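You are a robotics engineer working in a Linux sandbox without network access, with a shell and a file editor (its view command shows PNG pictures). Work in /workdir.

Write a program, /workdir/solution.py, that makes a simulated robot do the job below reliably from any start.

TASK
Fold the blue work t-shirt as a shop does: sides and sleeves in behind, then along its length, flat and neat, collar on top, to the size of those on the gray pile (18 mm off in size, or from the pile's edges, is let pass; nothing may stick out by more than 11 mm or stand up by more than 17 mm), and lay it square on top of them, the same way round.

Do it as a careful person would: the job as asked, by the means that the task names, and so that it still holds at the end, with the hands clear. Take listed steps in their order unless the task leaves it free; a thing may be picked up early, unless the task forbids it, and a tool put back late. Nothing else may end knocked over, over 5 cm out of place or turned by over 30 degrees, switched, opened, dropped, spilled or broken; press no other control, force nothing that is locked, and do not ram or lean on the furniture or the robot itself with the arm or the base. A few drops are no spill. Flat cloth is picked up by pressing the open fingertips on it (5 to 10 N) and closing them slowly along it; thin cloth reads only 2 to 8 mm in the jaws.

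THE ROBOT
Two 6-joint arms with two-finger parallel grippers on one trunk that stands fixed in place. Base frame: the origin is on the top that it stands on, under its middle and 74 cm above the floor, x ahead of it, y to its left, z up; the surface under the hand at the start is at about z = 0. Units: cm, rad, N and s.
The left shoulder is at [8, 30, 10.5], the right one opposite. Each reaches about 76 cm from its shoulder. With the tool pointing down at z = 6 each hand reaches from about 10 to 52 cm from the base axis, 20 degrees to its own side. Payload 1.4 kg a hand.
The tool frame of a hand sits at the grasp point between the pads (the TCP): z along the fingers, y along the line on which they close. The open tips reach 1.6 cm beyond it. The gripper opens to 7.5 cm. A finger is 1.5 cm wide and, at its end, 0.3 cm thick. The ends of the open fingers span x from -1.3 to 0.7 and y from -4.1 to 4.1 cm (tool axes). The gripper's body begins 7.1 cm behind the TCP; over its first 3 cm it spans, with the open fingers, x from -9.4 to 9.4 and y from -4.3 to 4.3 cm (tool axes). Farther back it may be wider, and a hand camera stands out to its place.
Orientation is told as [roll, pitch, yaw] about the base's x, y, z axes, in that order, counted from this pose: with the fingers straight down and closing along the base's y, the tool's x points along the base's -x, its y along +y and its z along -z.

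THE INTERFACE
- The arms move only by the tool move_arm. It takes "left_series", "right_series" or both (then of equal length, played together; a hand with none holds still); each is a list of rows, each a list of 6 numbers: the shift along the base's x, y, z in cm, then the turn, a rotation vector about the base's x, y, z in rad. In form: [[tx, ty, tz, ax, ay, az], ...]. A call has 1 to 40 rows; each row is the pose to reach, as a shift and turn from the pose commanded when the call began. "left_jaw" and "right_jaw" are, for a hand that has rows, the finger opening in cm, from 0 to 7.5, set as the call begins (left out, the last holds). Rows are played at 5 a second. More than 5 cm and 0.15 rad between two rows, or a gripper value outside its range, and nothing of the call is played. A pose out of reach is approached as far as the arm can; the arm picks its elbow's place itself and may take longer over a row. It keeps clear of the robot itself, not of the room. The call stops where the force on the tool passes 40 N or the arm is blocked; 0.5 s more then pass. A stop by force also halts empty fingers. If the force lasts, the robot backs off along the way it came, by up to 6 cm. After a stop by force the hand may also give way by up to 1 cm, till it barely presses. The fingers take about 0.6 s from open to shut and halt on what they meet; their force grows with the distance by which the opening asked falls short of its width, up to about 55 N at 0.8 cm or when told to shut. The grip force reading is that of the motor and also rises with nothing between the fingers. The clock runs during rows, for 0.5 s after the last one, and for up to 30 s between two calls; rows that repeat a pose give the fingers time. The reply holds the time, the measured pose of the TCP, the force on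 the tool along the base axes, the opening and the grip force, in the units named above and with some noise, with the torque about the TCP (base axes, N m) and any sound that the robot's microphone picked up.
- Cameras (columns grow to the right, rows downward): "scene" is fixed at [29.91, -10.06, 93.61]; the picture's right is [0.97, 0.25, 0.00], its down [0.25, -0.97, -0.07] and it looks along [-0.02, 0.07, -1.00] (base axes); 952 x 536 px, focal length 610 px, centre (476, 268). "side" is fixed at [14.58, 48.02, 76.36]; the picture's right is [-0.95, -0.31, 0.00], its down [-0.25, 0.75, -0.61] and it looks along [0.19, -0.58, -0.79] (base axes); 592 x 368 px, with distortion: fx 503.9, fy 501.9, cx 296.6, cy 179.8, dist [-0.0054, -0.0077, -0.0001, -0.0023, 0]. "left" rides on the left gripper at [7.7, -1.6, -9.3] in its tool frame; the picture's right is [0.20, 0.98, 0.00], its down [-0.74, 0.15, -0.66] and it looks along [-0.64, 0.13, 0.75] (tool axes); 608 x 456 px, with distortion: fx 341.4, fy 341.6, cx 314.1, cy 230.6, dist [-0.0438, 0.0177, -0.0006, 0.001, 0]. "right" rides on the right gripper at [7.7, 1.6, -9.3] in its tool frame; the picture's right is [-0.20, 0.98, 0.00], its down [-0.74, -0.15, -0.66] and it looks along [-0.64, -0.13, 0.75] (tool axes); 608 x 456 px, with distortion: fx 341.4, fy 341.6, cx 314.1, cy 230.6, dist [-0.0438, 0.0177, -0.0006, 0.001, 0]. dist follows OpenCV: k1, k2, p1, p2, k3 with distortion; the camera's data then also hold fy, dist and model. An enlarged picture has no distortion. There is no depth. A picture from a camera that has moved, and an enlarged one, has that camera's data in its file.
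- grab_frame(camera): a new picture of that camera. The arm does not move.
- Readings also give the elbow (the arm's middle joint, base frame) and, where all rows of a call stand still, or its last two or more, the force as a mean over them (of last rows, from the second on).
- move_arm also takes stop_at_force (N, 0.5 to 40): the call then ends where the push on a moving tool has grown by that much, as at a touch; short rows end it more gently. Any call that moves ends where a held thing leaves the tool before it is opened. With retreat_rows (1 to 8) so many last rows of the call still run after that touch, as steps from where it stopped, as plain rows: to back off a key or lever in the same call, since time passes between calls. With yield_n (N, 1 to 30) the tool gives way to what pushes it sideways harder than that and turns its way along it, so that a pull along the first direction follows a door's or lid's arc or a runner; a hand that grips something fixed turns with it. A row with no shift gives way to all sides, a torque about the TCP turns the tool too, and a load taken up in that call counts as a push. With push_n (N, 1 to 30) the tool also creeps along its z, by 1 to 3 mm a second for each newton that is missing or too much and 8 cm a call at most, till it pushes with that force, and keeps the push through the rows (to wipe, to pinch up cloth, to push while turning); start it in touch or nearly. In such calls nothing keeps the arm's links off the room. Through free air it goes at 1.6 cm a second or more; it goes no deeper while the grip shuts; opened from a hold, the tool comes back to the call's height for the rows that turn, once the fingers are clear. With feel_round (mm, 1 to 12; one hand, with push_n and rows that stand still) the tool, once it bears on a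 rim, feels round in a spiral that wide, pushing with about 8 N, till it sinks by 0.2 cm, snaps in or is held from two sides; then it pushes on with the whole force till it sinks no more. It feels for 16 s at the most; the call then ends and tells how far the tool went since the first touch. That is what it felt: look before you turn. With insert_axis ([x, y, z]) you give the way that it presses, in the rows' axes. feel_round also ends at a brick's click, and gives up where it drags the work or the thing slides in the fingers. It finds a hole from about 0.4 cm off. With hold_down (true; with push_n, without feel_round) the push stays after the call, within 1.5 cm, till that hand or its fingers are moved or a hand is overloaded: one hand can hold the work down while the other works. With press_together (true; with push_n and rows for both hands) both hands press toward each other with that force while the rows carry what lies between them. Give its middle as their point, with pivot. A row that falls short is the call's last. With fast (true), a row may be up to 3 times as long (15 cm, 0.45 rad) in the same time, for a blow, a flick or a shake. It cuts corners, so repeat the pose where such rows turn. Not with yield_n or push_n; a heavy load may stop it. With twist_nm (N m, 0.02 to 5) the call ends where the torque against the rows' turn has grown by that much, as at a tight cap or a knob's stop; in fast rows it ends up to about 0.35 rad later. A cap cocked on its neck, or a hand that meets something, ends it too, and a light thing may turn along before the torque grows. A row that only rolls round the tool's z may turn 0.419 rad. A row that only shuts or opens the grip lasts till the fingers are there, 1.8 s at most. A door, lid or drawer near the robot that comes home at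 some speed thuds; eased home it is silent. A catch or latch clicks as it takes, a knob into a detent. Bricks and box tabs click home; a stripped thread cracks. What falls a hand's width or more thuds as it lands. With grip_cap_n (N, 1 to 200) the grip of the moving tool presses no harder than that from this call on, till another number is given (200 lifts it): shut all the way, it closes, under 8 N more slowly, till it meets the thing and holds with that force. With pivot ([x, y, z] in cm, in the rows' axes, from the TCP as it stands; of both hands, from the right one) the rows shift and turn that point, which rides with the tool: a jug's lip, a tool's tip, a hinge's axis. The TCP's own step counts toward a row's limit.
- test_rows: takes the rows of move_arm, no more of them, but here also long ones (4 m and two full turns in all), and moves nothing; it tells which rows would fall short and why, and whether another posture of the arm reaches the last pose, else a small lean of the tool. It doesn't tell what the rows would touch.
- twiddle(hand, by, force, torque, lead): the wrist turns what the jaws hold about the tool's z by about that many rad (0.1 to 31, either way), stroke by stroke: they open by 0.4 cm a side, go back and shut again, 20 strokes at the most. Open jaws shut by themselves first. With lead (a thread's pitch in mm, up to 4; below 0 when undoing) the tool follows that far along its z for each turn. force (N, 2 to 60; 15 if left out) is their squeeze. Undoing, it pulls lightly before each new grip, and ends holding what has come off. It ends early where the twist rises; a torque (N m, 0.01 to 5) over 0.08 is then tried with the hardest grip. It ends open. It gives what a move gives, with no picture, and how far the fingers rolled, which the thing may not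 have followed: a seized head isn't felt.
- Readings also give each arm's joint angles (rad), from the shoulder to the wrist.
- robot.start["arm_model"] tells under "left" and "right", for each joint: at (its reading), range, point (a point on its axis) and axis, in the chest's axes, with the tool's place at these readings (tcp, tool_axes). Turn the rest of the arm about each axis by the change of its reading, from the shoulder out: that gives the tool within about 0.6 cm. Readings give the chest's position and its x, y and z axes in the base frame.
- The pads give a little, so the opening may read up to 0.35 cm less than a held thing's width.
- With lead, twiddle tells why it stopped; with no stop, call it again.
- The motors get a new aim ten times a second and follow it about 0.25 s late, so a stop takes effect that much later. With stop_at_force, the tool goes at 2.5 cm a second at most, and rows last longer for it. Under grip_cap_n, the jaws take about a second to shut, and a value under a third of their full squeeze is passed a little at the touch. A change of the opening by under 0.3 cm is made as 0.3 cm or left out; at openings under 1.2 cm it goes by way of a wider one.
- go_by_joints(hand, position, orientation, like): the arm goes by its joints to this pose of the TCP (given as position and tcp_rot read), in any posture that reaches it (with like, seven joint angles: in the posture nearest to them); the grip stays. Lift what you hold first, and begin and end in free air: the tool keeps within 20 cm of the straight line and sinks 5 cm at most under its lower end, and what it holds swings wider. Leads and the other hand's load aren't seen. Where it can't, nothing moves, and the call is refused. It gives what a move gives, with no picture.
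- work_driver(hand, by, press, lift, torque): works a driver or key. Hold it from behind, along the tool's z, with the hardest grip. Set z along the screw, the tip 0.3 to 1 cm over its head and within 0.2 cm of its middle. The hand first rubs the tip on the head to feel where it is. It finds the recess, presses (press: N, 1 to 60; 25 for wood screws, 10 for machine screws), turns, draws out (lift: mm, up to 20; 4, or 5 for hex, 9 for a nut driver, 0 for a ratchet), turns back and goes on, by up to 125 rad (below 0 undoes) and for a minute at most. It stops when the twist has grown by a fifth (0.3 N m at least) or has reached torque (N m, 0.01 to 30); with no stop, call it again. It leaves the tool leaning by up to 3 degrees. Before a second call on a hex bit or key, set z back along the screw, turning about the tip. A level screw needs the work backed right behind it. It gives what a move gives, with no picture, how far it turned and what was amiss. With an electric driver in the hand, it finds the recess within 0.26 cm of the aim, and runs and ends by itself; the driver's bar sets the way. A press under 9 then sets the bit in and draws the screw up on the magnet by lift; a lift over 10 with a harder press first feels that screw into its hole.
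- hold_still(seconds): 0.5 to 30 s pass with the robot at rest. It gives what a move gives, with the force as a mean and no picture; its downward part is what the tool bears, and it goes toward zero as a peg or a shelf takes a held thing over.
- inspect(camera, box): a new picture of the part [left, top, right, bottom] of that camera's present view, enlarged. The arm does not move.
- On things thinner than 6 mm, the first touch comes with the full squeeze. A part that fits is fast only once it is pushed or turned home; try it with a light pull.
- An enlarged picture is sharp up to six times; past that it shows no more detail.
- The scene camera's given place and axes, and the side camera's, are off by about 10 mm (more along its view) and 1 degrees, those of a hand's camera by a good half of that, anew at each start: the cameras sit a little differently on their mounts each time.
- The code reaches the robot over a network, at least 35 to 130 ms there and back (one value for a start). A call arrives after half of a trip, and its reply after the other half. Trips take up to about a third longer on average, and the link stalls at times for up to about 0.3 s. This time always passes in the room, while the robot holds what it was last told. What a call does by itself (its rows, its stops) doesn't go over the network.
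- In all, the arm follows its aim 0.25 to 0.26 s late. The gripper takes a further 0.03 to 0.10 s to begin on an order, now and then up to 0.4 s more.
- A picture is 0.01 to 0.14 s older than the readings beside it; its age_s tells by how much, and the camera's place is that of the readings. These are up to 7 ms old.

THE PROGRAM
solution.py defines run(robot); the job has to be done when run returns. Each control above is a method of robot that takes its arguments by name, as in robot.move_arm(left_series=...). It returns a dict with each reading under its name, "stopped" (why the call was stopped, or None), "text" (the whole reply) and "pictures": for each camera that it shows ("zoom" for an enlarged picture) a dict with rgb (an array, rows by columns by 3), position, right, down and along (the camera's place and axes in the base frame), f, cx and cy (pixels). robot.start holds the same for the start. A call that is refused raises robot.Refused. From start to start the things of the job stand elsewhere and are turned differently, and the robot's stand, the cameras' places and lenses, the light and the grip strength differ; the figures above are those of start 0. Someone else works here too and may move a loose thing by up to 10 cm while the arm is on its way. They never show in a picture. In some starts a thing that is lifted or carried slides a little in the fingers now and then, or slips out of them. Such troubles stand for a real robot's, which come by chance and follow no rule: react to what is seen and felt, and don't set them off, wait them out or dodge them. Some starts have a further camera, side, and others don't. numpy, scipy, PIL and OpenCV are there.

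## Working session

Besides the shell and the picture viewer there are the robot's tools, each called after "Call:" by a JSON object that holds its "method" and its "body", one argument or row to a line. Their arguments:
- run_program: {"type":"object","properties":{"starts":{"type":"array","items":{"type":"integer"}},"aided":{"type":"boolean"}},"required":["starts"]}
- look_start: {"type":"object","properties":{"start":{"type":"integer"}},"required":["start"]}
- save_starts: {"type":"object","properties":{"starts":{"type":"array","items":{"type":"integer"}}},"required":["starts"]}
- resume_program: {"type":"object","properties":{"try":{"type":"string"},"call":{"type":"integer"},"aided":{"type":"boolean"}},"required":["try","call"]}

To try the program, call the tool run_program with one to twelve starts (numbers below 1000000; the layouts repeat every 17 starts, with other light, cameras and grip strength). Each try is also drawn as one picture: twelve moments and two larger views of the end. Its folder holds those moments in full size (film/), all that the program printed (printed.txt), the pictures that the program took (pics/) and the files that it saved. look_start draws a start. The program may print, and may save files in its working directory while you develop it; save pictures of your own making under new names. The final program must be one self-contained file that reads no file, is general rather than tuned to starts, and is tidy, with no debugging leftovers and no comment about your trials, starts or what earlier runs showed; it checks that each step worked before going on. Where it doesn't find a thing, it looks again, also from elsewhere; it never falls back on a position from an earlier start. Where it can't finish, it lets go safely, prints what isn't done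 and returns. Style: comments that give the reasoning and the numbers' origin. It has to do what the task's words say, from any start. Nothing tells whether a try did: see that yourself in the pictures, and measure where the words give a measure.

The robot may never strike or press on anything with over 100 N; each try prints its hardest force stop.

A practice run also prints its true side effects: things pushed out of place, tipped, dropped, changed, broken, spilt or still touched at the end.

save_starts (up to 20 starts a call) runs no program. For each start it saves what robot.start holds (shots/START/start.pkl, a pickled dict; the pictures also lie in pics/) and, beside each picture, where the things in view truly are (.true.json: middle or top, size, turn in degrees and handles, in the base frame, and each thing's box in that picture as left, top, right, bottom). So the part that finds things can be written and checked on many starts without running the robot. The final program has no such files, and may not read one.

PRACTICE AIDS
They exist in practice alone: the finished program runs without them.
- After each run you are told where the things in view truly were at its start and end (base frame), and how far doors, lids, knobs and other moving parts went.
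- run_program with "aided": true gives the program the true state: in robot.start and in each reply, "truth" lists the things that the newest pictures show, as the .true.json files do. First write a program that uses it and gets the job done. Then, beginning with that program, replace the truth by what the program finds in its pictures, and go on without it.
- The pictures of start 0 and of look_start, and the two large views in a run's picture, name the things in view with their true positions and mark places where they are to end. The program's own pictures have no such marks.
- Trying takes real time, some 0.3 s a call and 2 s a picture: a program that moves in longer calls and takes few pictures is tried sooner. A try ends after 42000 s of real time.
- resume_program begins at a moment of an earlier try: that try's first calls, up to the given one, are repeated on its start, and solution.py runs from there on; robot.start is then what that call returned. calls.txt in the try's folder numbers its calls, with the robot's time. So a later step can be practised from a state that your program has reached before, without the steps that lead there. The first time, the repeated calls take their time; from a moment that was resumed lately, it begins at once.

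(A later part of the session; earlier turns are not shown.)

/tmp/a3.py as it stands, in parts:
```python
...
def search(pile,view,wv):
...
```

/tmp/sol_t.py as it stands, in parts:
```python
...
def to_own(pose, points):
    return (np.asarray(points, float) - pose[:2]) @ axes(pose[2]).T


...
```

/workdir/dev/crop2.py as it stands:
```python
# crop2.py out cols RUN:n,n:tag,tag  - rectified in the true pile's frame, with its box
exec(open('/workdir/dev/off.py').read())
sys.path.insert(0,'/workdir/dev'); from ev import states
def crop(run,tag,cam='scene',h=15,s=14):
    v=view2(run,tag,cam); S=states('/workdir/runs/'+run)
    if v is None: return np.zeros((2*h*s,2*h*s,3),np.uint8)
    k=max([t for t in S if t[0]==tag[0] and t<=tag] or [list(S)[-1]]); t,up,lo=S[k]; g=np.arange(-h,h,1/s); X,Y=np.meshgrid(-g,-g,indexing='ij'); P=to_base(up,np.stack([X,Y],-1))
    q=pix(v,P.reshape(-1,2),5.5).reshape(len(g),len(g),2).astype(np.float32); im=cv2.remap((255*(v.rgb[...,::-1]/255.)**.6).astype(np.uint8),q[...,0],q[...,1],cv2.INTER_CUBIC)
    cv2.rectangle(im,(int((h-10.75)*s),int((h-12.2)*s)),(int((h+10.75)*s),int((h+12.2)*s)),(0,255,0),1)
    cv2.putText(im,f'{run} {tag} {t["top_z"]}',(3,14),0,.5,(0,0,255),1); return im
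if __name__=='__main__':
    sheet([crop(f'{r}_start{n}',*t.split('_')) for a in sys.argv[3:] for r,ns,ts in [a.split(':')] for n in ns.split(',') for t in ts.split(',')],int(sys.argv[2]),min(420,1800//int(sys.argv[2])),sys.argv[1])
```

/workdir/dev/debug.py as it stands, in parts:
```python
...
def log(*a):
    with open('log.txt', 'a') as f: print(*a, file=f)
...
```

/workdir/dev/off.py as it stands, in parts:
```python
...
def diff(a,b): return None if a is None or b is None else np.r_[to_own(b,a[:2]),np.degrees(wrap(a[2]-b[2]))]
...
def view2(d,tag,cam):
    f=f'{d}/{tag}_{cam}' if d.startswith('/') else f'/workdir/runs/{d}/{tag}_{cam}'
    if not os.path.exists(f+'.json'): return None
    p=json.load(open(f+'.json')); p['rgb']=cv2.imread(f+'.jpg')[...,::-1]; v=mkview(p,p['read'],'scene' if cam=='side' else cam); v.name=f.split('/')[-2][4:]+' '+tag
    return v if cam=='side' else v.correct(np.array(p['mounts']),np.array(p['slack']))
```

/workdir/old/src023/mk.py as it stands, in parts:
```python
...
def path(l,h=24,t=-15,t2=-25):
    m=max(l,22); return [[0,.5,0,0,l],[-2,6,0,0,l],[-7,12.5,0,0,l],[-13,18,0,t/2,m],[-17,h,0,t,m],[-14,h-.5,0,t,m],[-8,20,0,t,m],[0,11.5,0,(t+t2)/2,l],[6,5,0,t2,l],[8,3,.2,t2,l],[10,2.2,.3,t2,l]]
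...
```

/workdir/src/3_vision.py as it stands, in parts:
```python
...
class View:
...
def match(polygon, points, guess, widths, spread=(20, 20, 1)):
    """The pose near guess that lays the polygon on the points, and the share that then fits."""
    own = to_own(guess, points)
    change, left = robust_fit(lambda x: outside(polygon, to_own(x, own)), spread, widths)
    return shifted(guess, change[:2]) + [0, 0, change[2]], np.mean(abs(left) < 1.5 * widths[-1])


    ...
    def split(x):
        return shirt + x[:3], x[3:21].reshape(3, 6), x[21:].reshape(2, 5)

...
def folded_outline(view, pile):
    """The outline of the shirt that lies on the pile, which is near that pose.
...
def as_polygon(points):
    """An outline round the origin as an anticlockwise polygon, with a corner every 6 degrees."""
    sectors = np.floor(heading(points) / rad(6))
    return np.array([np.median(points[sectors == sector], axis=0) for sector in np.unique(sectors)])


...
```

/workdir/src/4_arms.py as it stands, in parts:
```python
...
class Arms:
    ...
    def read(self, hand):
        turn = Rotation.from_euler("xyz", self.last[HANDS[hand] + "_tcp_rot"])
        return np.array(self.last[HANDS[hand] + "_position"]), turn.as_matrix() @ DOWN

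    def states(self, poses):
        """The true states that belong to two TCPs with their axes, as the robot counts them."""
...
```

```bash
cd /workdir; grep -A2 -E "^\[(1[5-9]|2[0-9]|3[0-4])\]" runs/045_start1014/log.txt | grep -v -e "^--" | cut -c1-150; grep -l "can't take that pose" runs/0[34]*/log.txt; grep -h "TEXT" runs/03[6-9]*/log.txt runs/04*/log.txt | cut -c1-200 | sed 's/[0-9.]\+/N/g' | sort | uniq -c
```

```text
[15] a go<press<pinch n=3 t=19.2 real=37 
     left [35.57 11.77  0.46] [-71.   0.   0.] err [ 0.14 -0.12  0.86] F [2.8, -2.2, 6.0] w 4.0
     right [ 48.95 -26.66   0.06] [109.  -1.  -0.] err [0.16 0.   0.46] F [1.1, -0.1, 2.0] w 4.0
[16] a go<press<pinch n=1 t=20.0 real=61 
     left [35.58 11.79  0.4 ] [-70.   0.   0.] err [ 0.14 -0.1   1.26] F [1.7, -2.6, 8.8] w 4.0
     right [ 48.96 -26.72  -0.02] [109.  -1.  -1.] err [ 0.17 -0.06  1.55] F [3.6, 1.5, 7.6] w 4.0
[17] a go<set_jaws<pinch n=1 t=21.9 real=139 
     left [35.61 11.77  0.4 ] [-71.   1.   0.] err [ 0.18 -0.12  1.25] F [-0.4, -0.8, 7.7] w 0.3
     right [ 49.14 -26.8   -0.04] [109.  -1.  -1.] err [ 0.34 -0.14  1.53] F [-0.4, 0.8, 6.2] w 0.32
[18] a carry<fold_side<g n=13 t=25.3 real=236 
     left [25.91  7.17  9.79] [-71. -14.   1.] err [ 0.4  -0.07 -0.11] F [3.8, -2.6, 1.6] w 0.29
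     right [ 33.96 -31.57  17.98] [109. -10.  -3.] err [ 0.    0.23 -0.22] F [1.5, 0.9, 1.1] w 0.32
[19] a carry<fold_side<g n=15 t=29.0 real=339 
     left [44.62 13.75  1.46] [-71. -19.   5.] err [ 0.92 -0.59 -0.04] F [-4.4, 1.4, -1.2] w 0.29
     right [ 51.65 -25.82   1.75] [110.   4.  -3.] err [ 0.02 -0.14  0.25] F [5.3, 0.7, 0.3] w 0.32
[20] a go<set_jaws<let_go n=1 t=30.9 real=383 
     left [44.7  13.58  1.46] [-71. -18.   5.] err [ 1.   -0.76 -0.04] F [0.2, -0.3, 0.6] w 3.49
     right [ 51.72 -25.75   1.61] [110.   4.  -3.] err [ 0.09 -0.07  0.11] F [1.9, -0.1, 0.7] w 3.52
[21] a let_go<fold_side<g n=3 t=32.2 real=404 
     left [44.46 14.6   4.02] [-71. -15.   5.] err [-1.06  0.48 -0.28] F [8.7, -2.6, 0.4] w 3.49
     right [ 51.83 -25.61   4.27] [109.   0.  -3.] err [-0.04 -0.06 -0.33] F [1.1, 0.5, -0.2] w 3.52
[22] a travel<observe<fold_side n=19 t=36.7 real=407 
     left [23.17 52.72 13.87] [30. -0.  0.] err [-0.83  0.72 -0.13] F [-3.3, -4.4, -4.1] w 3.49
     right [ 29.25 -48.02  11.96] [10. -0.  0.] err [ 0.25 -0.02 -0.04] F [0.2, -1.1, -0.2] w 3.52
[24] b travel<observe<approach n=1 t=37.7 real=410 
  TRUTH b01 25 {"centre": [37.3, -9.3, 0.5], "corners": [[53.9, -27.0, 1.5], [45.4, 18.1, 1.3], [18.3, 13.5, 0.2], [16.6, -26.4, 0.2]], "top_z": 2.4, 
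[26] b travel<approach<fold_side n=21 t=42.9 real=415 
     left [26.24 10.79  3.42] [-78.   0.   0.] err [-0.88  0.63  0.12] F [0.6, -1.6, 0.9] w 3.98
     right [ 35.04 -29.73   3.57] [100.  -0.   0.] err [-0.05  0.13  0.27] F [1.6, -0.6, 0.7] w 4.02
[28] b go<press<pinch n=3 t=44.2 real=427 
     left [26.16 10.81  0.5 ] [-78.   0.   0.] err [-0.96  0.66  0.9 ] F [0.3, -1.8, 10.7] w 3.98
     right [ 35.16 -29.77  -0.02] [101.  -0.   0.] err [0.07 0.09 0.38] F [0.0, 0.6, 5.8] w 4.02
[29] b go<press<pinch n=1 t=45.0 real=447 
     left [26.14 10.78  0.49] [-78.   0.   0.] err [-0.98  0.63  1.04] F [-1.4, -0.7, 9.5] w 3.98
     right [ 35.22 -29.84  -0.05] [101.  -0.  -0.] err [0.13 0.03 1.07] F [0.6, 1.1, 10.1] w 4.03
[30] b go<set_jaws<pinch n=1 t=47.0 real=507 
     left [26.19 10.84  0.47] [-79.   0.   0.] err [-0.93  0.69  1.03] F [-0.8, 0.3, 8.4] w 0.3
     right [ 35.55 -29.92  -0.04] [101.  -1.  -1.] err [ 0.46 -0.06  1.08] F [-0.4, 0.5, 7.9] w 0.3
[31] b carry<fold_side<g n=13 t=50.3 real=605 
     left [36.77 11.72  9.72] [-79.  14.   0.] err [-1.26  0.56 -0.18] F [0.5, -2.0, 0.5] w 0.3
     right [ 49.94 -26.84  17.99] [101. -17.   0.] err [-0.55 -0.05 -0.21] F [2.0, 1.1, 1.7] w 0.3
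[32] b carry<fold_side<g n=14 t=53.7 real=687 
     left [23.15  9.92  1.5 ] [-78.  30.   1.] err [-1.02  0.36  0.  ] F [0.2, -0.4, 0.7] w 0.29
     right [ 32.03 -30.26   1.38] [101. -30.   0.] err [-0.12  0.19 -0.12] F [0.6, 0.6, 0.2] w 0.3
[33] b go<set_jaws<let_go n=1 t=54.6 real=704 
     left [23.17 10.07  1.43] [-78.  30.   0.] err [-1.    0.5  -0.07] F [0.6, -1.2, -0.9] w 3.49
     right [ 32.02 -30.3    1.37] [101. -30.   0.] err [-0.13  0.15 -0.13] F [-0.2, 0.9, -0.1] w 3.5
[34] b let_go<fold_side<g n=3 t=55.9 real=711 
     left [21.64 10.19  3.79] [-79.  30.  -1.] err [-1.07  0.91 -0.31] F [-0.4, 0.2, -0.7] w 3.49
     right [ 30.4  -30.66   3.85] [100. -26.   0.] err [-0.27  0.08 -0.24] F [-1.1, 1.3, -2.3] w 3.5
runs/045_start1013/log.txt
runs/045_start1014/log.txt
      1      !! TEXT ["left: row N (row N: the arm can't take that pose from this posture; short by N cm and N rad)"]
      1      !! TEXT ["right: row N (row N: the arm can't take that pose from this posture; short by N cm and N rad)"]
      3      !! TEXT ['stopped in row N (left hand): the force on the tool passed its limit at N N (the readings are from after the stop); the commanded pose is now the measured one']
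```

```bash
cd /workdir; grep -h "TEXT" runs/0*/log.txt | cut -c1-330 | sed 's/[0-9][0-9.]*/N/g' | sort | uniq -c | sort -rn | head -30; grep -n "reach" runs/045_start1014/calls.txt | head -3; sed -n '19,22p' runs/045_start1014/calls.txt | cut -c1-400
```

```text
    200      TEXT ['stops so far: N, the hardest at N N']
    150      TEXT ['stops so far: N']
     18      !! TEXT ['right: row N (row N: joint N at its end (N is at the shoulder); short by N cm and N rad)']
     15      TEXT ['stops so far: N, the hardest at N N', 'stopped in row N (left hand): the force on the tool passed its limit at N N (the readings are from after the stop); the commanded pose is now the measured one']
      6      TEXT ['stops so far: N, the hardest at N N', 'stopped in row N (left hand): the arm was blocked (hand on something outside); the commanded pose is now the measured one']
      5      !! TEXT ['left: row N (row N: the arm would meet the other arm; short by N cm and N rad)', 'right: row N (row N: the arm would meet the other arm; short by N cm and N rad)']
      4      TEXT ['stops so far: N', 'stopped in row N (left hand): the arm was blocked (arm near the other arm); the commanded pose is now the measured one']
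      4      !! TEXT ['stopped in row N (left hand): the force on the tool passed its limit at N N (the readings are from after the stop); the commanded pose is now the measured one']
      3      TEXT ['the left forearm leant on something, up to N N']
      3      !! TEXT ['left: row N (row N: the arm would meet the other arm; short by N cm and N rad)', 'right: row N (row N: the arm would meet the other arm; short by N cm and N rad)', 'stopped in row N (left hand): the arm was blocked (arm near the other arm); the commanded pose is now the measured one']
      2      TEXT ['the right forearm leant on something, up to N N']
      2      TEXT ['stops so far: N, the hardest at N N', 'stopped in row N (right hand): the force on the tool passed its limit at N N (the readings are from after the stop); the commanded pose is now the measured one']
      2      TEXT ['stops so far: N', 'stopped in row N (left hand): the arm was blocked (hand on the other arm); the commanded pose is now the measured one']
      2      !! TEXT [, 'stopped in row N (left hand): the arm was blocked (arm near the other arm); the commanded pose is now the measured one']
      2      !! TEXT ['stopped in row N (left hand): the arm was blocked (hand on something outside); the commanded pose is now the measured one']
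      2      !! TEXT ['right: row N (row N: the arm would meet the other arm; short by N cm and N rad)']
      2      !! TEXT ["right: row N (row N: the arm can't take that pose from this posture; short by N cm and N rad)"]
      1      TEXT ['the right forearm leant on something, up to N N', 'stops so far: N', 'stopped in row N (left hand): the arm was blocked (forearm on the other arm); the commanded pose is now the measured one']
      1      TEXT ['stops so far: N', 'stopped in row N (right hand): the arm was blocked (hand on the other arm); the commanded pose is now the measured one']
      1      TEXT ['stops so far: N', 'stopped in row N (left hand): the arm was blocked (hand on something outside); the commanded pose is now the measured one']
      1      TEXT ['stops so far: N', "stopped in row N (right hand): the arm was blocked (arm near the robot's body); the commanded pose is now the measured one"]
      1      TEXT ['stopped in row N (right hand): the held thing left the tool; the commanded pose is now the measured one']
      1      !! TEXT ["left: row N (row N: the arm can't take that pose from this posture; short by N cm and N rad)"]
19 29.0 s move_arm
20 30.9 s move_arm
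21 32.2 s move_arm
22 36.7 s move_arm
```

```bash
cd /workdir; for f in $(grep -l "short by" runs/0[23]*/log.txt | head -8); do echo "== $f"; n=$(grep -n "short by" $f | head -1 | cut -d: -f1); sed -n "$((n-3)),$((n+7))p" $f | grep -v TRUTH | cut -c1-190; done; grep -n "out of reach" old/src0*/4_arms.py | head
```

```text
== runs/028_start10/log.txt
[73] g go<set_jaws<let_go n=1 t=120.5 real=1001 
     left [44.03 16.77  6.35] [-90. -14.  18.] err [0.03 0.07 0.05] F [-2.6, 0.5, -0.3] w 4.0
     right [44.12  4.26  7.11] [84. 11. 27.] err [0.78 1.9  0.81] F [-0.9, -0.2, -0.4] w 4.03
     !! TEXT ["right: row 1 (row 1: the arm can't take that pose from this posture; short by 0.0 cm and 0.087 rad)"]
[74] g let_go<fold_length<fold_onto_pile n=3 t=121.8 real=1021 
     left [44.49 17.61  8.63] [-89. -10.  19.] err [-0.21 -0.11 -0.49] F [0.4, -1.1, -1.4] w 4.0
     right [43.81  1.26  9.19] [83.  8. 28.] err [-0.67 -1.58 -0.54] F [1.1, 2.1, 2.2] w 4.03
[75] e travel<observe<fold_onto_pile n=21 t=126.7 real=1026 
     left [24.18 51.8  14.06] [30. -1.  0.] err [ 0.18 -0.2   0.06] F [1.3, 1.5, 0.0] w 4.0
     right [ 28.47 -49.58  11.21] [10.  0.  1.] err [-0.53 -1.58 -0.79] F [-4.3, 2.6, -1.9] w 4.03
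old/src011/4_arms.py:71:            if self.last["stopped"] or "out of reach" in self.last["text"]:
old/src012/4_arms.py:71:            if self.last["stopped"] or "out of reach" in self.last["text"]:
old/src018/4_arms.py:71:            if self.last["stopped"] or "out of reach" in self.last["text"]:
old/src023/4_arms.py:71:            if self.last["stopped"] or "out of reach" in self.last["text"]:
old/src024/4_arms.py:71:            if self.last["stopped"] or "out of reach" in self.last["text"]:
old/src026/4_arms.py:71:            if self.last["stopped"] or "out of reach" in self.last["text"]:
old/src027/4_arms.py:71:            if self.last["stopped"] or "out of reach" in self.last["text"]:
old/src027b/4_arms.py:71:            if self.last["stopped"] or "out of reach" in self.last["text"]:
old/src028/4_arms.py:71:            if self.last["stopped"] or "out of reach" in self.last["text"]:
old/src028b/4_arms.py:71:            if self.last["stopped"] or "out of reach" in self.last["text"]:
```

```bash
cd /workdir; for f in $(grep -l "short by" runs/*/log.txt); do echo "== $f $(grep -c 'short by' $f)"; n=$(grep -n "short by" $f | tail -1 | cut -d: -f1); sed -n "$((n-3)),$((n+8))p" $f | grep -v -e TRUTH -e PILE | cut -c1-175; done | head -150
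```

```text
== runs/009_start0/log.txt 5
right_grasp_force: 42.0
right_joint angles: [1.318, -0.803, 0.0, 2.615, 1.14, 2.059, -0.405]
right_elbow: [1.81, -46.39, 28.91]
right hand out of reach, approached as far as the arm can: row 13 (row 13: the arm would meet the robot's body; short by 0.4 cm and 0.0 rad)
right joints allow a turn about the tool's z of: [0.0, -0.349]
chest position: [0.01, -0.01, 10.51]
chest axes: [[1.0, 0.0, 0.0], [0.0, 1.0, 0.0], [0.0, 0.0, 1.0]]
== runs/011_start0/log.txt 2
[43] c travel<approach<fold_length n=5 t=74.3 real=1256 !! margin -0.05 at 0:16
     left [36.8   1.13 10.38] [34. -5. -6.] err [-1.55  6.09  6.88] F [-2.7, 1.6, -1.1] w 6.03
     right [ 22.78 -11.01  10.06] [19.  1. -0.] err [ 0.33 -3.81  6.56] F [-1.6, -1.4, -0.9] w 5.96
     !! TEXT ['right: row 1 (row 1: the arm would meet the other arm; short by 1.2 cm and 0.087 rad)']
[44] c travel<approach<fold_length n=5 t=76.2 real=1261 !! margin -0.05 at 0:16
     left [38.4  -5.16  3.66] [34.  0. -6.] err [ 0.05 -0.2   0.16] F [-3.2, 2.9, -1.2] w 6.03
     right [22.63 -6.73  3.87] [20.  0. -1.] err [0.17 0.47 0.37] F [0.8, 1.3, 1.2] w 5.96
[46] c go<fold_length<g n=1 t=77.2 real=1266 
[47] c go<press<pinch n=3 t=78.4 real=1288 
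     left [38.41 -5.26  0.82] [34. -1. -6.] err [ 0.06 -0.3   1.02] F [3.3, -2.7, 4.1] w 6.0
     right [22.66 -6.77  0.47] [20.  0. -1.] err [0.21 0.43 0.67] F [0.7, 1.9, 5.4] w 5.96
== runs/011_start12/log.txt 7
[68] p travel<run<run n=1 t=106.8 real=1706 !! margin -0.06 at 1:9
     left [16.97 57.05 14.04] [60.  0.  0.] err [-0.03  0.05  0.04] F [-1.1, -3.0, -1.5] w 5.02
     right [ 26.79 -54.93  13.68] [-20.  -3.   1.] err [-0.21  0.07 -0.32] F [-0.2, 0.4, -0.2] w 5.02
     !! TEXT ['right: row 1 (row 1: joint 4 at its end (1 is at the shoulder); short by 0.5 cm and 0.052 rad)']
== runs/011_start2/log.txt 7
[67] p travel<run<run n=1 t=111.6 real=1898 !! margin -0.05 at 1:9
     left [17.   57.02 13.92] [60.  0. -0.] err [ 0.    0.02 -0.08] F [-1.4, -2.5, -2.2] w 4.99
     right [ 27.01 -54.8   13.65] [-20.  -2.   1.] err [ 0.01  0.2  -0.35] F [1.0, 0.0, -0.2] w 4.95
     !! TEXT ['right: row 1 (row 1: joint 4 at its end (1 is at the shoulder); short by 0.4 cm and 0.035 rad)']
== runs/011_start3/log.txt 1
[56] p travel<measure_pile<g n=16 t=97.8 real=1799 
     left [34.    9.44 12.07] [51. -3. -7.] err [  3.57 -16.45 -13.31] F [1.8, -2.3, 2.3] w 0.0
     right [19.25 -2.92 10.17] [24. -2. -4.] err [-9.75 45.08 -1.83] F [-0.3, 2.0, 1.1] w 4.49
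     !! TEXT ['left: row 5 (row 5: the arm would meet the other arm; short by 0.6 cm and 0.052 rad)', 'right: row 5 (row 5: the arm would meet the other arm; short by 1.1 cm a
[57] p travel<measure_pile<g n=20 t=103.0 real=1813 !! margin -0.09 at 0:16
     left [30.51 25.99 25.24] [ 83. -35. -21.] err [ 0.08  0.1  -0.13] F [0.6, -1.2, -0.9] w 0.0
     right [ 29.03 -48.16  12.26] [10.  0.  0.] err [ 0.03 -0.16  0.26] F [0.3, 0.3, 0.9] w 4.49
[59] p travel<measure_pile<g n=31 t=111.3 real=1833 
     left [48.78 29.39 11.34] [-97.   6.  -1.] err [-0.22  0.18  0.34] F [2.8, -0.2, 2.1] w 0.0
[61] p travel<measure_pile<g n=27 t=117.8 real=1850 !! margin -0.01 at 27:1
     left [17.03 56.91 13.86] [59.  1.  1.] err [ 0.03 -0.09 -0.14] F [-1.0, -3.2, -2.0] w 0.0
     right [ 26.94 -55.01  14.02] [-20.  -0.   1.] err [-0.06 -0.01  0.02] F [-1.2, 1.9, -0.5] w 4.49
== runs/011_start4/log.txt 7
[73] p travel<run<run n=1 t=118.3 real=2086 !! margin -0.06 at 1:9
     left [17.03 57.03 14.06] [60.  0.  0.] err [0.03 0.03 0.06] F [-0.2, -0.8, -0.9] w 4.96
     right [ 26.85 -54.91  13.69] [-20.  -3.   2.] err [-0.15  0.09 -0.31] F [-0.2, 0.1, 0.1] w 4.96
     !! TEXT ['right: row 1 (row 1: joint 4 at its end (1 is at the shoulder); short by 0.4 cm and 0.052 rad)']
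== runs/011_start7/log.txt 3
[42] c travel<approach<fold_length n=5 t=74.2 real=1215 !! margin -0.06 at 0:16
     left [37.46  0.77 10.61] [35. -5. -4.] err [-1.43  6.13  7.11] F [0.7, 0.3, 1.6] w 6.0
     right [ 22.81 -11.08  10.26] [17.  2.  1.] err [ 0.51 -3.58  6.76] F [-0.2, -1.4, -0.7] w 5.95
     !! TEXT ['left: row 1 (row 1: the arm would meet the other arm; short by 1.0 cm and 0.035 rad)', 'right: row 1 (row 1: the arm would meet the other arm; short by 0.1 cm a
[43] c go<set_jaws<run n=1 t=75.5 real=1219 !! margin -0.06 at 0:16
     left [37.44  0.74 10.61] [35. -5. -5.] err [-0.02 -0.03  0.  ] F [1.0, -1.2, 1.5] w 5.02
     right [ 22.8  -11.09  10.23] [17.  2.  1.] err [-0.01 -0.01 -0.03] F [-1.8, -1.6, -0.4] w 4.99
[44] c travel<run<run n=17 t=79.6 real=1229 !! margin -0.06 at 0:16
     left [17.2  56.58 13.96] [60. -0.  0.] err [ 0.2  -0.42 -0.04] F [-0.9, -3.5, -2.5] w 5.02
     right [ 26.96 -55.    13.88] [-20.  -1.   0.] err [-0.04 -0.   -0.12] F [-3.4, 3.5, -3.0] w 4.94
== runs/011_start9/log.txt 1
[44] c travel<approach<fold_length n=17 t=75.4 real=1259 !! margin -0.04 at 14:16
     left [36.31  4.53 10.46] [37. -5. -5.] err [-1.99  8.77  6.96] F [2.7, -1.7, 1.6] w 6.0
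     right [ 23.49 -13.25  10.16] [17.  4. -2.] err [ 1.18 -6.5   6.66] F [1.5, 1.0, 0.3] w 6.0
     !! TEXT ['left: row 14 (row 14: the arm would meet the other arm; short by 2.2 cm and 0.0 rad)', 'right: row 14 (row 14: the arm would meet the other arm; short by 1.1 cm
[45] c travel<approach<fold_length n=7 t=76.7 real=1262 !! margin -0.01 at 3:16
     left [36.15  4.77 10.5 ] [ 38. -11.  -6.] err [-2.15  9.01  7.  ] F [-1.4, 0.4, -0.9] w 6.0
     right [22.8  -9.72 10.06] [17.  8. -1.] err [ 0.49 -2.98  6.56] F [1.2, 1.9, 2.0] w 6.0
     !! TEXT [, 'stopped in row 4 (left hand): the arm was blocked (arm near the other arm); the commanded pose is now the measured one']
[46] c travel<approach<fold_length n=7 t=79.2 real=1270 
     left [38.28 -4.11  3.76] [38. -0. -4.] err [-0.02  0.13  0.26] F [-6.4, 5.8, -2.0] w 6.0
     right [22.24 -6.88  3.8 ] [19.  0. -4.] err [-0.08 -0.14  0.3 ] F [-3.0, -2.8, -0.2] w 6.0
== runs/028_start10/log.txt 1
[73] g go<set_jaws<let_go n=1 t=120.5 real=1001 
     left [44.03 16.77  6.35] [-90. -14.  18.] err [0.03 0.07 0.05] F [-2.6, 0.5, -0.3] w 4.0
     right [44.12  4.26  7.11] [84. 11. 27.] err [0.78 1.9  0.81] F [-0.9, -0.2, -0.4] w 4.03
     !! TEXT ["right: row 1 (row 1: the arm can't take that pose from this posture; short by 0.0 cm and 0.087 rad)"]
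[74] g let_go<fold_length<fold_onto_pile n=3 t=121.8 real=1021 
     left [44.49 17.61  8.63] [-89. -10.  19.] err [-0.21 -0.11 -0.49] F [0.4, -1.1, -1.4] w 4.0
     right [43.81  1.26  9.19] [83.  8. 28.] err [-0.67 -1.58 -0.54] F [1.1, 2.1, 2.2] w 4.03
[75] e travel<observe<fold_onto_pile n=21 t=126.7 real=1026 
     left [24.18 51.8  14.06] [30. -1.  0.] err [ 0.18 -0.2   0.06] F [1.3, 1.5, 0.0] w 4.0
     right [ 28.47 -49.58  11.21] [10.  0.  1.] err [-0.53 -1.58 -0.79] F [-4.3, 2.6, -1.9] w 4.03
[78] e travel<pat<fold_onto_pile n=12 t=129.9 real=1030 
== runs/045_start1013/log.txt 1
[20] a go<set_jaws<let_go n=1 t=31.2 real=404 
     left [45.16 11.48  1.53] [-78. -13.   6.] err [-0.08 -0.29  0.03] F [-2.6, 1.2, -0.5] w 3.52
     right [ 55.22 -27.95   1.58] [102.   3.  -2.] err [1.32 0.15 0.08] F [-0.1, 0.1, -0.2] w 3.52
     !! TEXT ["right: row 1 (row 1: the arm can't take that pose from this posture; short by 0.0 cm and 0.052 rad)"]
[21] a let_go<fold_side<g n=3 t=32.5 real=420 
     left [45.81 12.07  4.08] [-77. -10.   6.] err [ 0.05  0.16 -0.35] F [6.5, -3.2, 1.3] w 3.52
     right [ 54.09 -28.     4.11] [103.   1.  -2.] err [-1.24 -0.18 -0.47] F [7.0, 1.1, 1.2] w 3.52
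[22] a travel<observe<fold_side n=20 t=37.3 real=425 
     left [24.14 52.07 13.94] [30. -0.  0.] err [ 0.14  0.07 -0.06] F [-1.9, -3.0, -4.1] w 3.52
     right [ 27.95 -48.13  11.8 ] [10. -0. -0.] err [-1.05 -0.13 -0.2 ] F [2.7, -3.2, 2.9] w 3.52
[24] b travel<observe<approach n=1 t=38.3 real=427 
== runs/045_start1014/log.txt 1
[20] a go<set_jaws<let_go n=1 t=30.9 real=383 
     left [44.7  13.58  1.46] [-71. -18.   5.] err [ 1.   -0.76 -0.04] F [0.2, -0.3, 0.6] w 3.49
     right [ 51.72 -25.75   1.61] [110.   4.  -3.] err [ 0.09 -0.07  0.11] F [1.9, -0.1, 0.7] w 3.52
     !! TEXT ["left: row 1 (row 1: the arm can't take that pose from this posture; short by 0.0 cm and 0.052 rad)"]
[21] a let_go<fold_side<g n=3 t=32.2 real=404 
     left [44.46 14.6   4.02] [-71. -15.   5.] err [-1.06  0.48 -0.28] F [8.7, -2.6, 0.4] w 3.49
     right [ 51.83 -25.61   4.27] [109.   0.  -3.] err [-0.04 -0.06 -0.33] F [1.1, 0.5, -0.2] w 3.52
[22] a travel<observe<fold_side n=19 t=36.7 real=407 
     left [23.17 52.72 13.87] [30. -0.  0.] err [-0.83  0.72 -0.13] F [-3.3, -4.4, -4.1] w 3.49
     right [ 29.25 -48.02  11.96] [10. -0.  0.] err [ 0.25 -0.02 -0.04] F [0.2, -1.1, -0.2] w 3.52
[24] b travel<observe<approach n=1 t=37.7 real=410 
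```

```bash
cd /workdir; cat > /tmp/e.py <<'E'
import re,glob,numpy as np
E={}
for f in glob.glob('/workdir/runs/03[6-9]*/log.txt')+glob.glob('/workdir/runs/04*/log.txt'):
    if '1013' in f or '1014' in f: continue
    who=None
    for l in open(f):
        m=re.match(r'\[\d+\] \w (\S+)',l)
        if m: who=m[1]; continue
        m=re.match(r'\s+(left|right) \[(.*?)\] \[.*?\] err \[(.*?)\]',l)
        if m and who and who.startswith('travel'):
            p=np.array(m[2].split(),float); e=np.array(m[3].split(),float)
            if abs(p[1])>46 and p[2]>11 and p[0]<31: E.setdefault(m[1],[]).append(np.r_[e,np.linalg.norm(e)])
for k,v in E.items():
    v=np.array(v); print(k,len(v),v.mean(0).round(2),v.std(0).round(2),np.sort(v[:,3])[-8:].round(2))
E
python3 /tmp/e.py
cat > /tmp/h3.py <<'E'
exec(open('/workdir/dev/off.py').read())
sys.path.insert(0,'/workdir/dev'); from ev import states
np.set_printoptions(precision=1,sign=' ',floatmode='fixed'); R=[]
for r in '032 033 034 035 036 037 038 039 044 045'.split():
  for run in sorted(glob.glob(f'/workdir/runs/{r}_start*')):
    S=states(run)
    if 'e01' not in S or 'g01' not in S: continue
    head=open(run+'/log.txt').readline(); g=9.3 if r>='036' else 8.9
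    m=re.search(r'SIDE_GRIPS\[0,1\]=([\d.]+)',head) or re.search(r'SIDE_GRIPS\[:,1\]=\[([\d.]+)',head)
    if m: g=float(m[1])
    t=S['g01'][0]; C=np.array(t['own_corners'])[:2,:2]; gap=np.linalg.norm(C[0]-C[1])
    t,up,lo=S['e01']; O=to_own(up,np.array(t['own_corners'])[:2,:2])[::-1]; z=np.array(t['own_corners'])[:2,2][::-1]
    last=[k for k in S if k[0]=='e'][-1]; t,up,lo=S[last]; O2=to_own(up,np.array(t['own_corners'])[:2,:2])[::-1]; z2=np.array(t['own_corners'])[:2,2][::-1]
    R.append(np.r_[int(r),int(run.split('start')[1]),g,gap,O[:,1],z,O2[:,1],z2,O2[:,0]])
R=np.array(R); np.save('/tmp/h3.npy',R)
for g in np.unique(R[:,2]):
    A=R[R[:,2]==g]; print(g,len(A),'gap',A[:,3].mean().round(1),'lay',A[:,4:6].mean(0),A[:,4:6].std(0),'end',A[:,8:10].mean(0),'n>10',(abs(A[:,8:10])>10).sum(0),'z<4',(A[:,10:12]<4).sum(0))
print(R[(abs(R[:,8:10])>10).any(1)|(R[:,10:12]<4).any(1)])
print('lay gap vs strip gap',np.polyfit(R[:,3],R[:,4]-R[:,5],1),np.corrcoef(R[:,3],R[:,4]-R[:,5])[0,1])
E
timeout 300 python3 /tmp/h3.py
```

```text
left 1282 [ 0.01 -0.09 -0.03  0.19] [0.11 0.12 0.1  0.09] [0.51 0.51 0.52 0.6  0.61 0.65 0.66 0.69]
right 1312 [ 0.02  0.06 -0.02  0.17] [0.1  0.12 0.08 0.08] [0.42 0.43 0.43 0.43 0.43 0.43 0.45 0.46]
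8.7 6 gap 4.7 lay [ 5.7 -5.8] [ 0.9  2.5] end [ 5.7 -5.8] n>10 [ 0  1] z<4 [ 0  0]
8.9 12 gap 5.8 lay [ 6.6 -5.4] [ 1.8  1.2] end [ 6.5 -5.1] n>10 [ 0  0] z<4 [ 0  0]
9.1 4 gap 7.6 lay [ 7.9 -5.0] [ 0.9  0.7] end [ 7.7 -4.8] n>10 [ 0  0] z<4 [ 0  1]
9.2 6 gap 7.4 lay [ 7.3 -5.1] [ 2.2  1.3] end [ 7.4 -5.1] n>10 [ 1  0] z<4 [ 0  0]
9.3 81 gap 7.9 lay [ 6.8 -7.0] [ 1.9  2.0] end [ 6.6 -6.3] n>10 [ 6  1] z<4 [ 8  2]
9.6 4 gap 8.6 lay [ 8.1 -7.5] [ 1.5  0.4] end [ 7.8 -7.4] n>10 [ 0  0] z<4 [ 0  0]
9.7 6 gap 8.5 lay [ 6.1 -8.0] [ 1.2  2.2] end [ 5.8 -7.6] n>10 [ 0  1] z<4 [ 0  0]
[[  32.0   10.0    8.7    3.3    4.6  -10.0    4.7    4.8    4.6  -10.0    4.7    4.9  -11.4  -12.8]
 [  32.0    7.0    9.2   10.7   11.4   -7.6    4.4    4.8   11.4   -7.6    4.4    4.8  -10.1  -12.0]
 [  33.0   13.0    9.7   10.4    6.0  -10.8    4.7    4.5    5.6  -11.1    4.8    4.6  -11.9  -10.9]
 [  34.0   13.0    9.3    8.8   12.0   -0.8    3.3    4.7   12.5    0.4    3.8    4.7   -9.9  -12.1]
 [  35.0   10.0    9.1    5.8    7.9   -5.2    4.5    2.5    7.5   -5.0    4.5    2.4  -13.0  -14.2]
 [  36.0    1.0    9.3    8.3   10.8   -4.9    3.3    5.0   11.1   -4.6    3.0    4.9  -10.5  -11.9]
 [  36.0   13.0    9.3    8.1    7.5   -9.6    3.7    4.9    7.4   -9.5    3.7    5.0  -12.1  -12.0]
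 [  38.0   39.0    9.3    8.4    9.3   -6.5    3.3    4.6    9.3   -6.0    3.5    4.5  -13.1  -11.8]
 [  38.0   50.0    9.3    6.7    7.7   -6.1    3.4    4.4    7.4   -5.9    3.3    4.4  -13.9  -14.2]
 [  44.0  103.0    9.3    9.4    8.7   -7.8    4.1    5.1   10.7   -4.3    4.7    4.6  -10.4  -11.4]
 [  44.0  105.0    9.3   17.4   11.8   -7.3    3.3    5.1   11.7   -5.1    3.0    4.9  -11.8  -11.9]
 [  44.0  151.0    9.3    8.5    5.0  -10.9    5.1    4.1    3.0  -10.2    5.1    3.3  -11.5  -11.9]
 [  45.0 1006.0    9.3    8.2   12.1   -6.0    1.4    4.5   12.4   -5.9    1.4    4.5   -9.9  -11.5]
 [  45.0 1013.0    9.3   10.4    9.2   -8.3    5.1    3.5    8.7   -8.0    5.1    3.4  -11.4  -13.6]
 [  45.0 1014.0    9.3   10.5   10.4   -5.9    3.4    4.7   10.7   -3.7    3.2    5.1  -12.2  -11.3]]
lay gap vs strip gap [ 0.8  7.6] 0.6314859708710697
```

```bash
cd /workdir; cat > /tmp/t.py <<'E'
import sys,glob,numpy as np
sys.path.insert(0,'/workdir/dev'); from ev import states
for run in sorted(glob.glob(f'/workdir/runs/{sys.argv[1]}_start*'),key=lambda r:int(r.split('start')[1])):
    S=states(run); print(run[-10:],' '.join('%s %.1f'%(k,v[0]['top_z']) for k,v in S.items() if k[0] in 'exz'))
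E
python3 /tmp/t.py 045;  timeout 100 python3 dev/crop2.py /tmp/m.png 4 045:145,1004,1005,1006,1007,1009,1010,1013,1014,1017,1018,1019:x02
```

```text
5_start145 e01 7.8 e02 7.8 e04 7.8 e05 7.8 e07 7.2 e08 7.2 e10 7.2 e11 7.2 x01 7.3 x02 7.3 x04 7.2 x05 7.2 x07 7.2 x08 7.2 x10 7.2 x11 7.2 z01 7.2
_start1004 e01 8.8 e02 8.8 e03 7.6 e04 7.7 x01 7.8 x02 7.8 x03 7.7 x04 7.7 z01 7.7
_start1005 e01 8.0 e02 8.1 e03 7.2 e04 7.1 x01 7.3 x02 7.2 x03 7.3 x04 7.3 z01 7.3
_start1006 e01 8.6 e02 8.6 e03 7.3 e04 7.1 x01 7.3 x02 7.1 x03 7.1 x04 7.0 z01 7.0
_start1007 e01 8.1 e02 8.1 e03 7.5 e04 7.3 x01 7.6 x02 7.3 x03 7.3 x04 7.3 z01 7.3
_start1009 e01 8.1 e02 8.1 e03 7.2 e04 7.2 x01 7.3 x02 7.2 x03 7.2 x04 7.2 z01 7.2
_start1010 e01 8.1 e02 8.1 e03 7.9 e04 7.4 x01 7.5 x02 7.4 x03 7.5 x04 7.4 z01 7.5
_start1013 e01 8.5 e02 8.5 e03 7.4 e04 7.1 x01 7.6 x02 7.3 x03 7.1 x04 7.1 z01 7.1
_start1014 e01 9.1 e02 9.1 e03 7.9 e04 7.6 x01 8.4 x02 8.0 x03 7.9 x04 7.8 z01 7.7
_start1017 e01 8.8 e02 8.6 e03 8.0 e04 7.5 x01 7.9 x02 7.6 x03 7.5 x04 7.4 z01 7.4
_start1018 e01 7.7 e02 7.7 e03 7.6 e04 7.3 x01 7.3 x02 7.3 x03 7.3 x04 7.3 z01 7.3
_start1019 e01 8.4 e02 8.3 e03 7.2 e04 7.2 x01 7.2 x02 7.2 x03 7.2 x04 7.3 z01 7.3
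```

View /tmp/m.png

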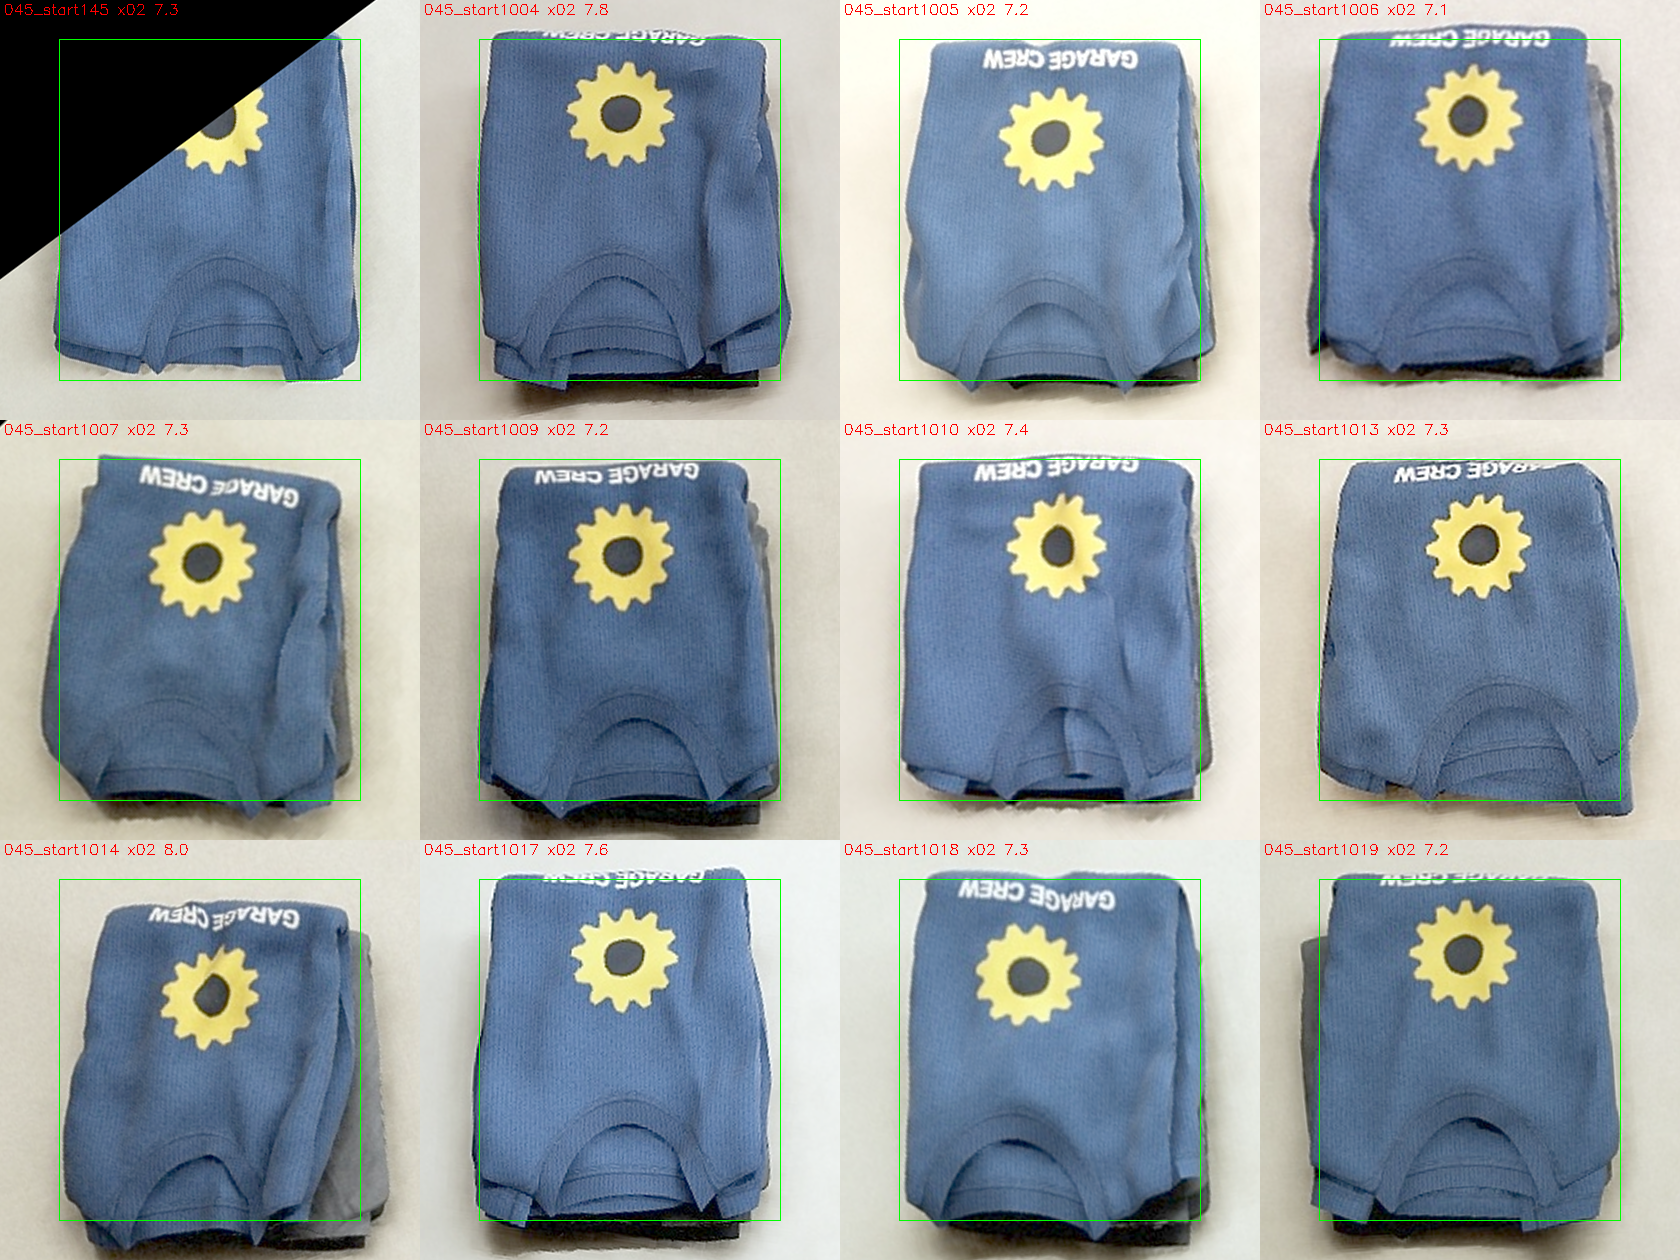

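```bash
cd /workdir; cat > /tmp/k.py <<'E'
exec(open('/workdir/dev/off.py').read())
sys.path.insert(0,'/workdir/dev'); from ev import states
np.set_printoptions(precision=1,sign=' ',floatmode='fixed'); R=[]
for r in '039 044 045'.split():
  for run in sorted(glob.glob(f'/workdir/runs/{r}_start*')):
    S=states(run)
    if 'e01' not in S or '145' in run: continue
    up0=S['e01'][1]; P0=to_own(up0,folded_outline(view2(run,'e01','scene'),up0)); first=as_polygon(P0); row=[]
    for tag in [k for k in S if k[0] in 'ex'][1:5]:
        v=view2(run,tag,'scene'); up=S[tag][1]; P=folded_outline(v,up0); own=to_own(up0,P); res=[diff(up,up0)]
        for keep in (own[:,0]>1, (own[:,0]>1)|(abs(own[:,1])<7), own[:,0]>-99):
            pose,share=match(first,P[keep],up0,(3,2,1,1,.7,.7),(3,3,.2)); res.append(diff(pose,up0))
        R.append(res); row.append(res)
    if max(abs(x[0][1]) for x in row)>0.45 or max(abs(x[2][1]) for x in row)>0.6:
        print(run[-12:]); [print('   ',*x) for x in row]
R=np.array(R); still=abs(R[:,0,1])<.35
for i in (1,2,3): E=R[:,i]-R[:,0]; print(i,'still',E[still].mean(0),E[still].std(0),abs(E[still]).max(0),'moved',E[~still].std(0))
E
timeout 400 python3 /tmp/k.py; grep -h -A1 "go<press<pat_flat" runs/045_start10*/log.txt | grep left | tr -d '[]' | awk '{z=$4; e=$11; if (NR%2==0) {s+=z; a+=z-e; n++; q+=(z-e)^2}} END {print s/n, a/n, sqrt(q/n-(a/n)^2)}'
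```

```text
044_start103
    [ 0.0  0.0  0.0] [-0.0  0.4 -1.6] [-0.0  0.4 -1.7] [-0.0  0.4 -1.8]
    [ 0.0  0.0  0.0] [ 0.3 -0.1 -0.0] [ 0.3 -0.1 -0.3] [ 0.3 -0.1  0.1]
    [ 0.0  0.0  0.0] [ 0.4  0.6 -2.7] [ 0.4  0.6 -2.5] [ 0.4  0.6 -2.2]
    [ 0.0  0.0  0.0] [ 0.8 -0.7  0.7] [ 0.8 -0.7  0.7] [ 0.7 -0.7  1.1]
044_start105
    [-0.0  0.3 -1.0] [ 0.0  0.2 -1.8] [ 0.0  0.2 -1.6] [ 0.0  0.3 -1.8]
    [ 0.2  0.0 -3.0] [ 0.6  0.1 -3.9] [ 0.6  0.0 -3.2] [ 0.6  0.1 -3.4]
    [ 0.4 -1.2 -1.0] [ 0.7 -0.8 -3.2] [ 0.6 -0.8 -2.8] [ 0.6 -1.0 -1.9]
044_start142
    [ 0.2 -1.2  3.0] [ 0.2 -1.1  3.0] [ 0.1 -1.1  3.1] [ 0.0 -1.1  3.0]
    [-0.5 -2.9  6.0] [-0.2 -2.5  4.9] [-0.5 -2.7  7.4] [-0.5 -2.6  5.9]
    [-2.2 -5.9 10.0] [-2.3 -2.0  0.4] [-2.1 -4.3  3.3] [-1.9 -2.6 -1.7]
    [-2.2 -5.9 10.0] [-2.0 -0.5 -2.0] [-1.0 -0.6 -1.3] [-2.6 -2.2 -4.1]
044_start151
    [-0.0  0.2 -1.0] [ 0.1  0.2 -1.0] [ 0.0  0.2 -0.7] [ 0.0  0.2 -1.6]
    [ 0.1  0.7 -4.0] [ 0.5  0.4 -2.2] [ 0.4  0.4 -2.2] [ 0.3  0.7 -4.5]
    [ 0.1  0.9 -5.0] [ 0.6  0.5 -2.8] [ 0.4  0.5 -2.9] [ 0.3  0.8 -5.5]
    [ 0.2  1.0 -6.0] [ 0.5  0.6 -3.3] [ 0.4  0.6 -3.8] [ 0.4  0.8 -5.4]
45_start1007
    [ 0.0  0.0  0.0] [ 0.0 -0.0  0.0] [ 0.0 -0.0  0.2] [ 0.0 -0.0  0.1]
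    [ 0.0  0.0  0.0] [ 0.5 -0.1  1.7] [ 0.3  0.0  0.6] [ 0.2  0.0  0.6]
    [-0.1 -0.1  0.0] [ 0.5 -0.0  1.5] [ 0.0  0.1 -0.1] [ 0.1  0.1 -0.1]
    [-0.2 -0.5  2.0] [ 0.4 -0.3  2.2] [-0.1 -0.2  1.0] [-0.0 -0.1 -0.3]
45_start1013
    [ 0.1 -0.3  1.0] [ 0.2 -0.1  0.2] [ 0.2 -0.1  0.5] [ 0.2 -0.2  0.6]
    [ 0.1 -0.2  0.0] [ 1.0 -0.1  0.4] [ 0.7 -0.0 -0.4] [ 0.5 -0.0 -0.8]
    [ 0.1 -0.1  0.0] [ 1.1  0.0 -0.2] [ 0.8  0.0 -0.5] [ 0.6  0.1 -1.0]
    [ 0.3 -0.5  1.0] [ 1.2 -0.3  0.7] [ 0.9 -0.3  0.1] [ 0.6 -0.3 -0.6]
45_start1014
    [-0.2 -0.7  3.0] [-0.1 -0.6  3.1] [-0.2 -0.7  3.5] [-0.2 -0.7  3.9]
    [-0.7 -1.7  7.0] [-0.5 -1.5  4.8] [-0.7 -1.6  6.4] [-0.6 -1.6  6.7]
    [-1.8 -3.3  7.0] [-1.5 -2.6  3.2] [-1.7 -2.9  5.2] [-1.6 -2.7  3.9]
    [-1.8 -3.3  7.0] [-2.5 -3.3  1.3] [-2.6 -3.4  0.6] [-1.7 -2.9 -4.3]
1 still [ 0.3  0.0 -0.3] [ 0.3  0.1  0.9] [ 1.0  0.7  2.7] moved [ 0.3  1.6  4.0]
2 still [ 0.1  0.0 -0.2] [ 0.2  0.1  0.7] [ 0.8  0.7  2.5] moved [ 0.4  1.3  3.6]
3 still [ 0.1  0.0 -0.2] [ 0.1  0.1  0.8] [ 0.7  0.7  2.7] moved [ 0.2  1.1  4.7]
4.86935 3.67558 0.211482
```

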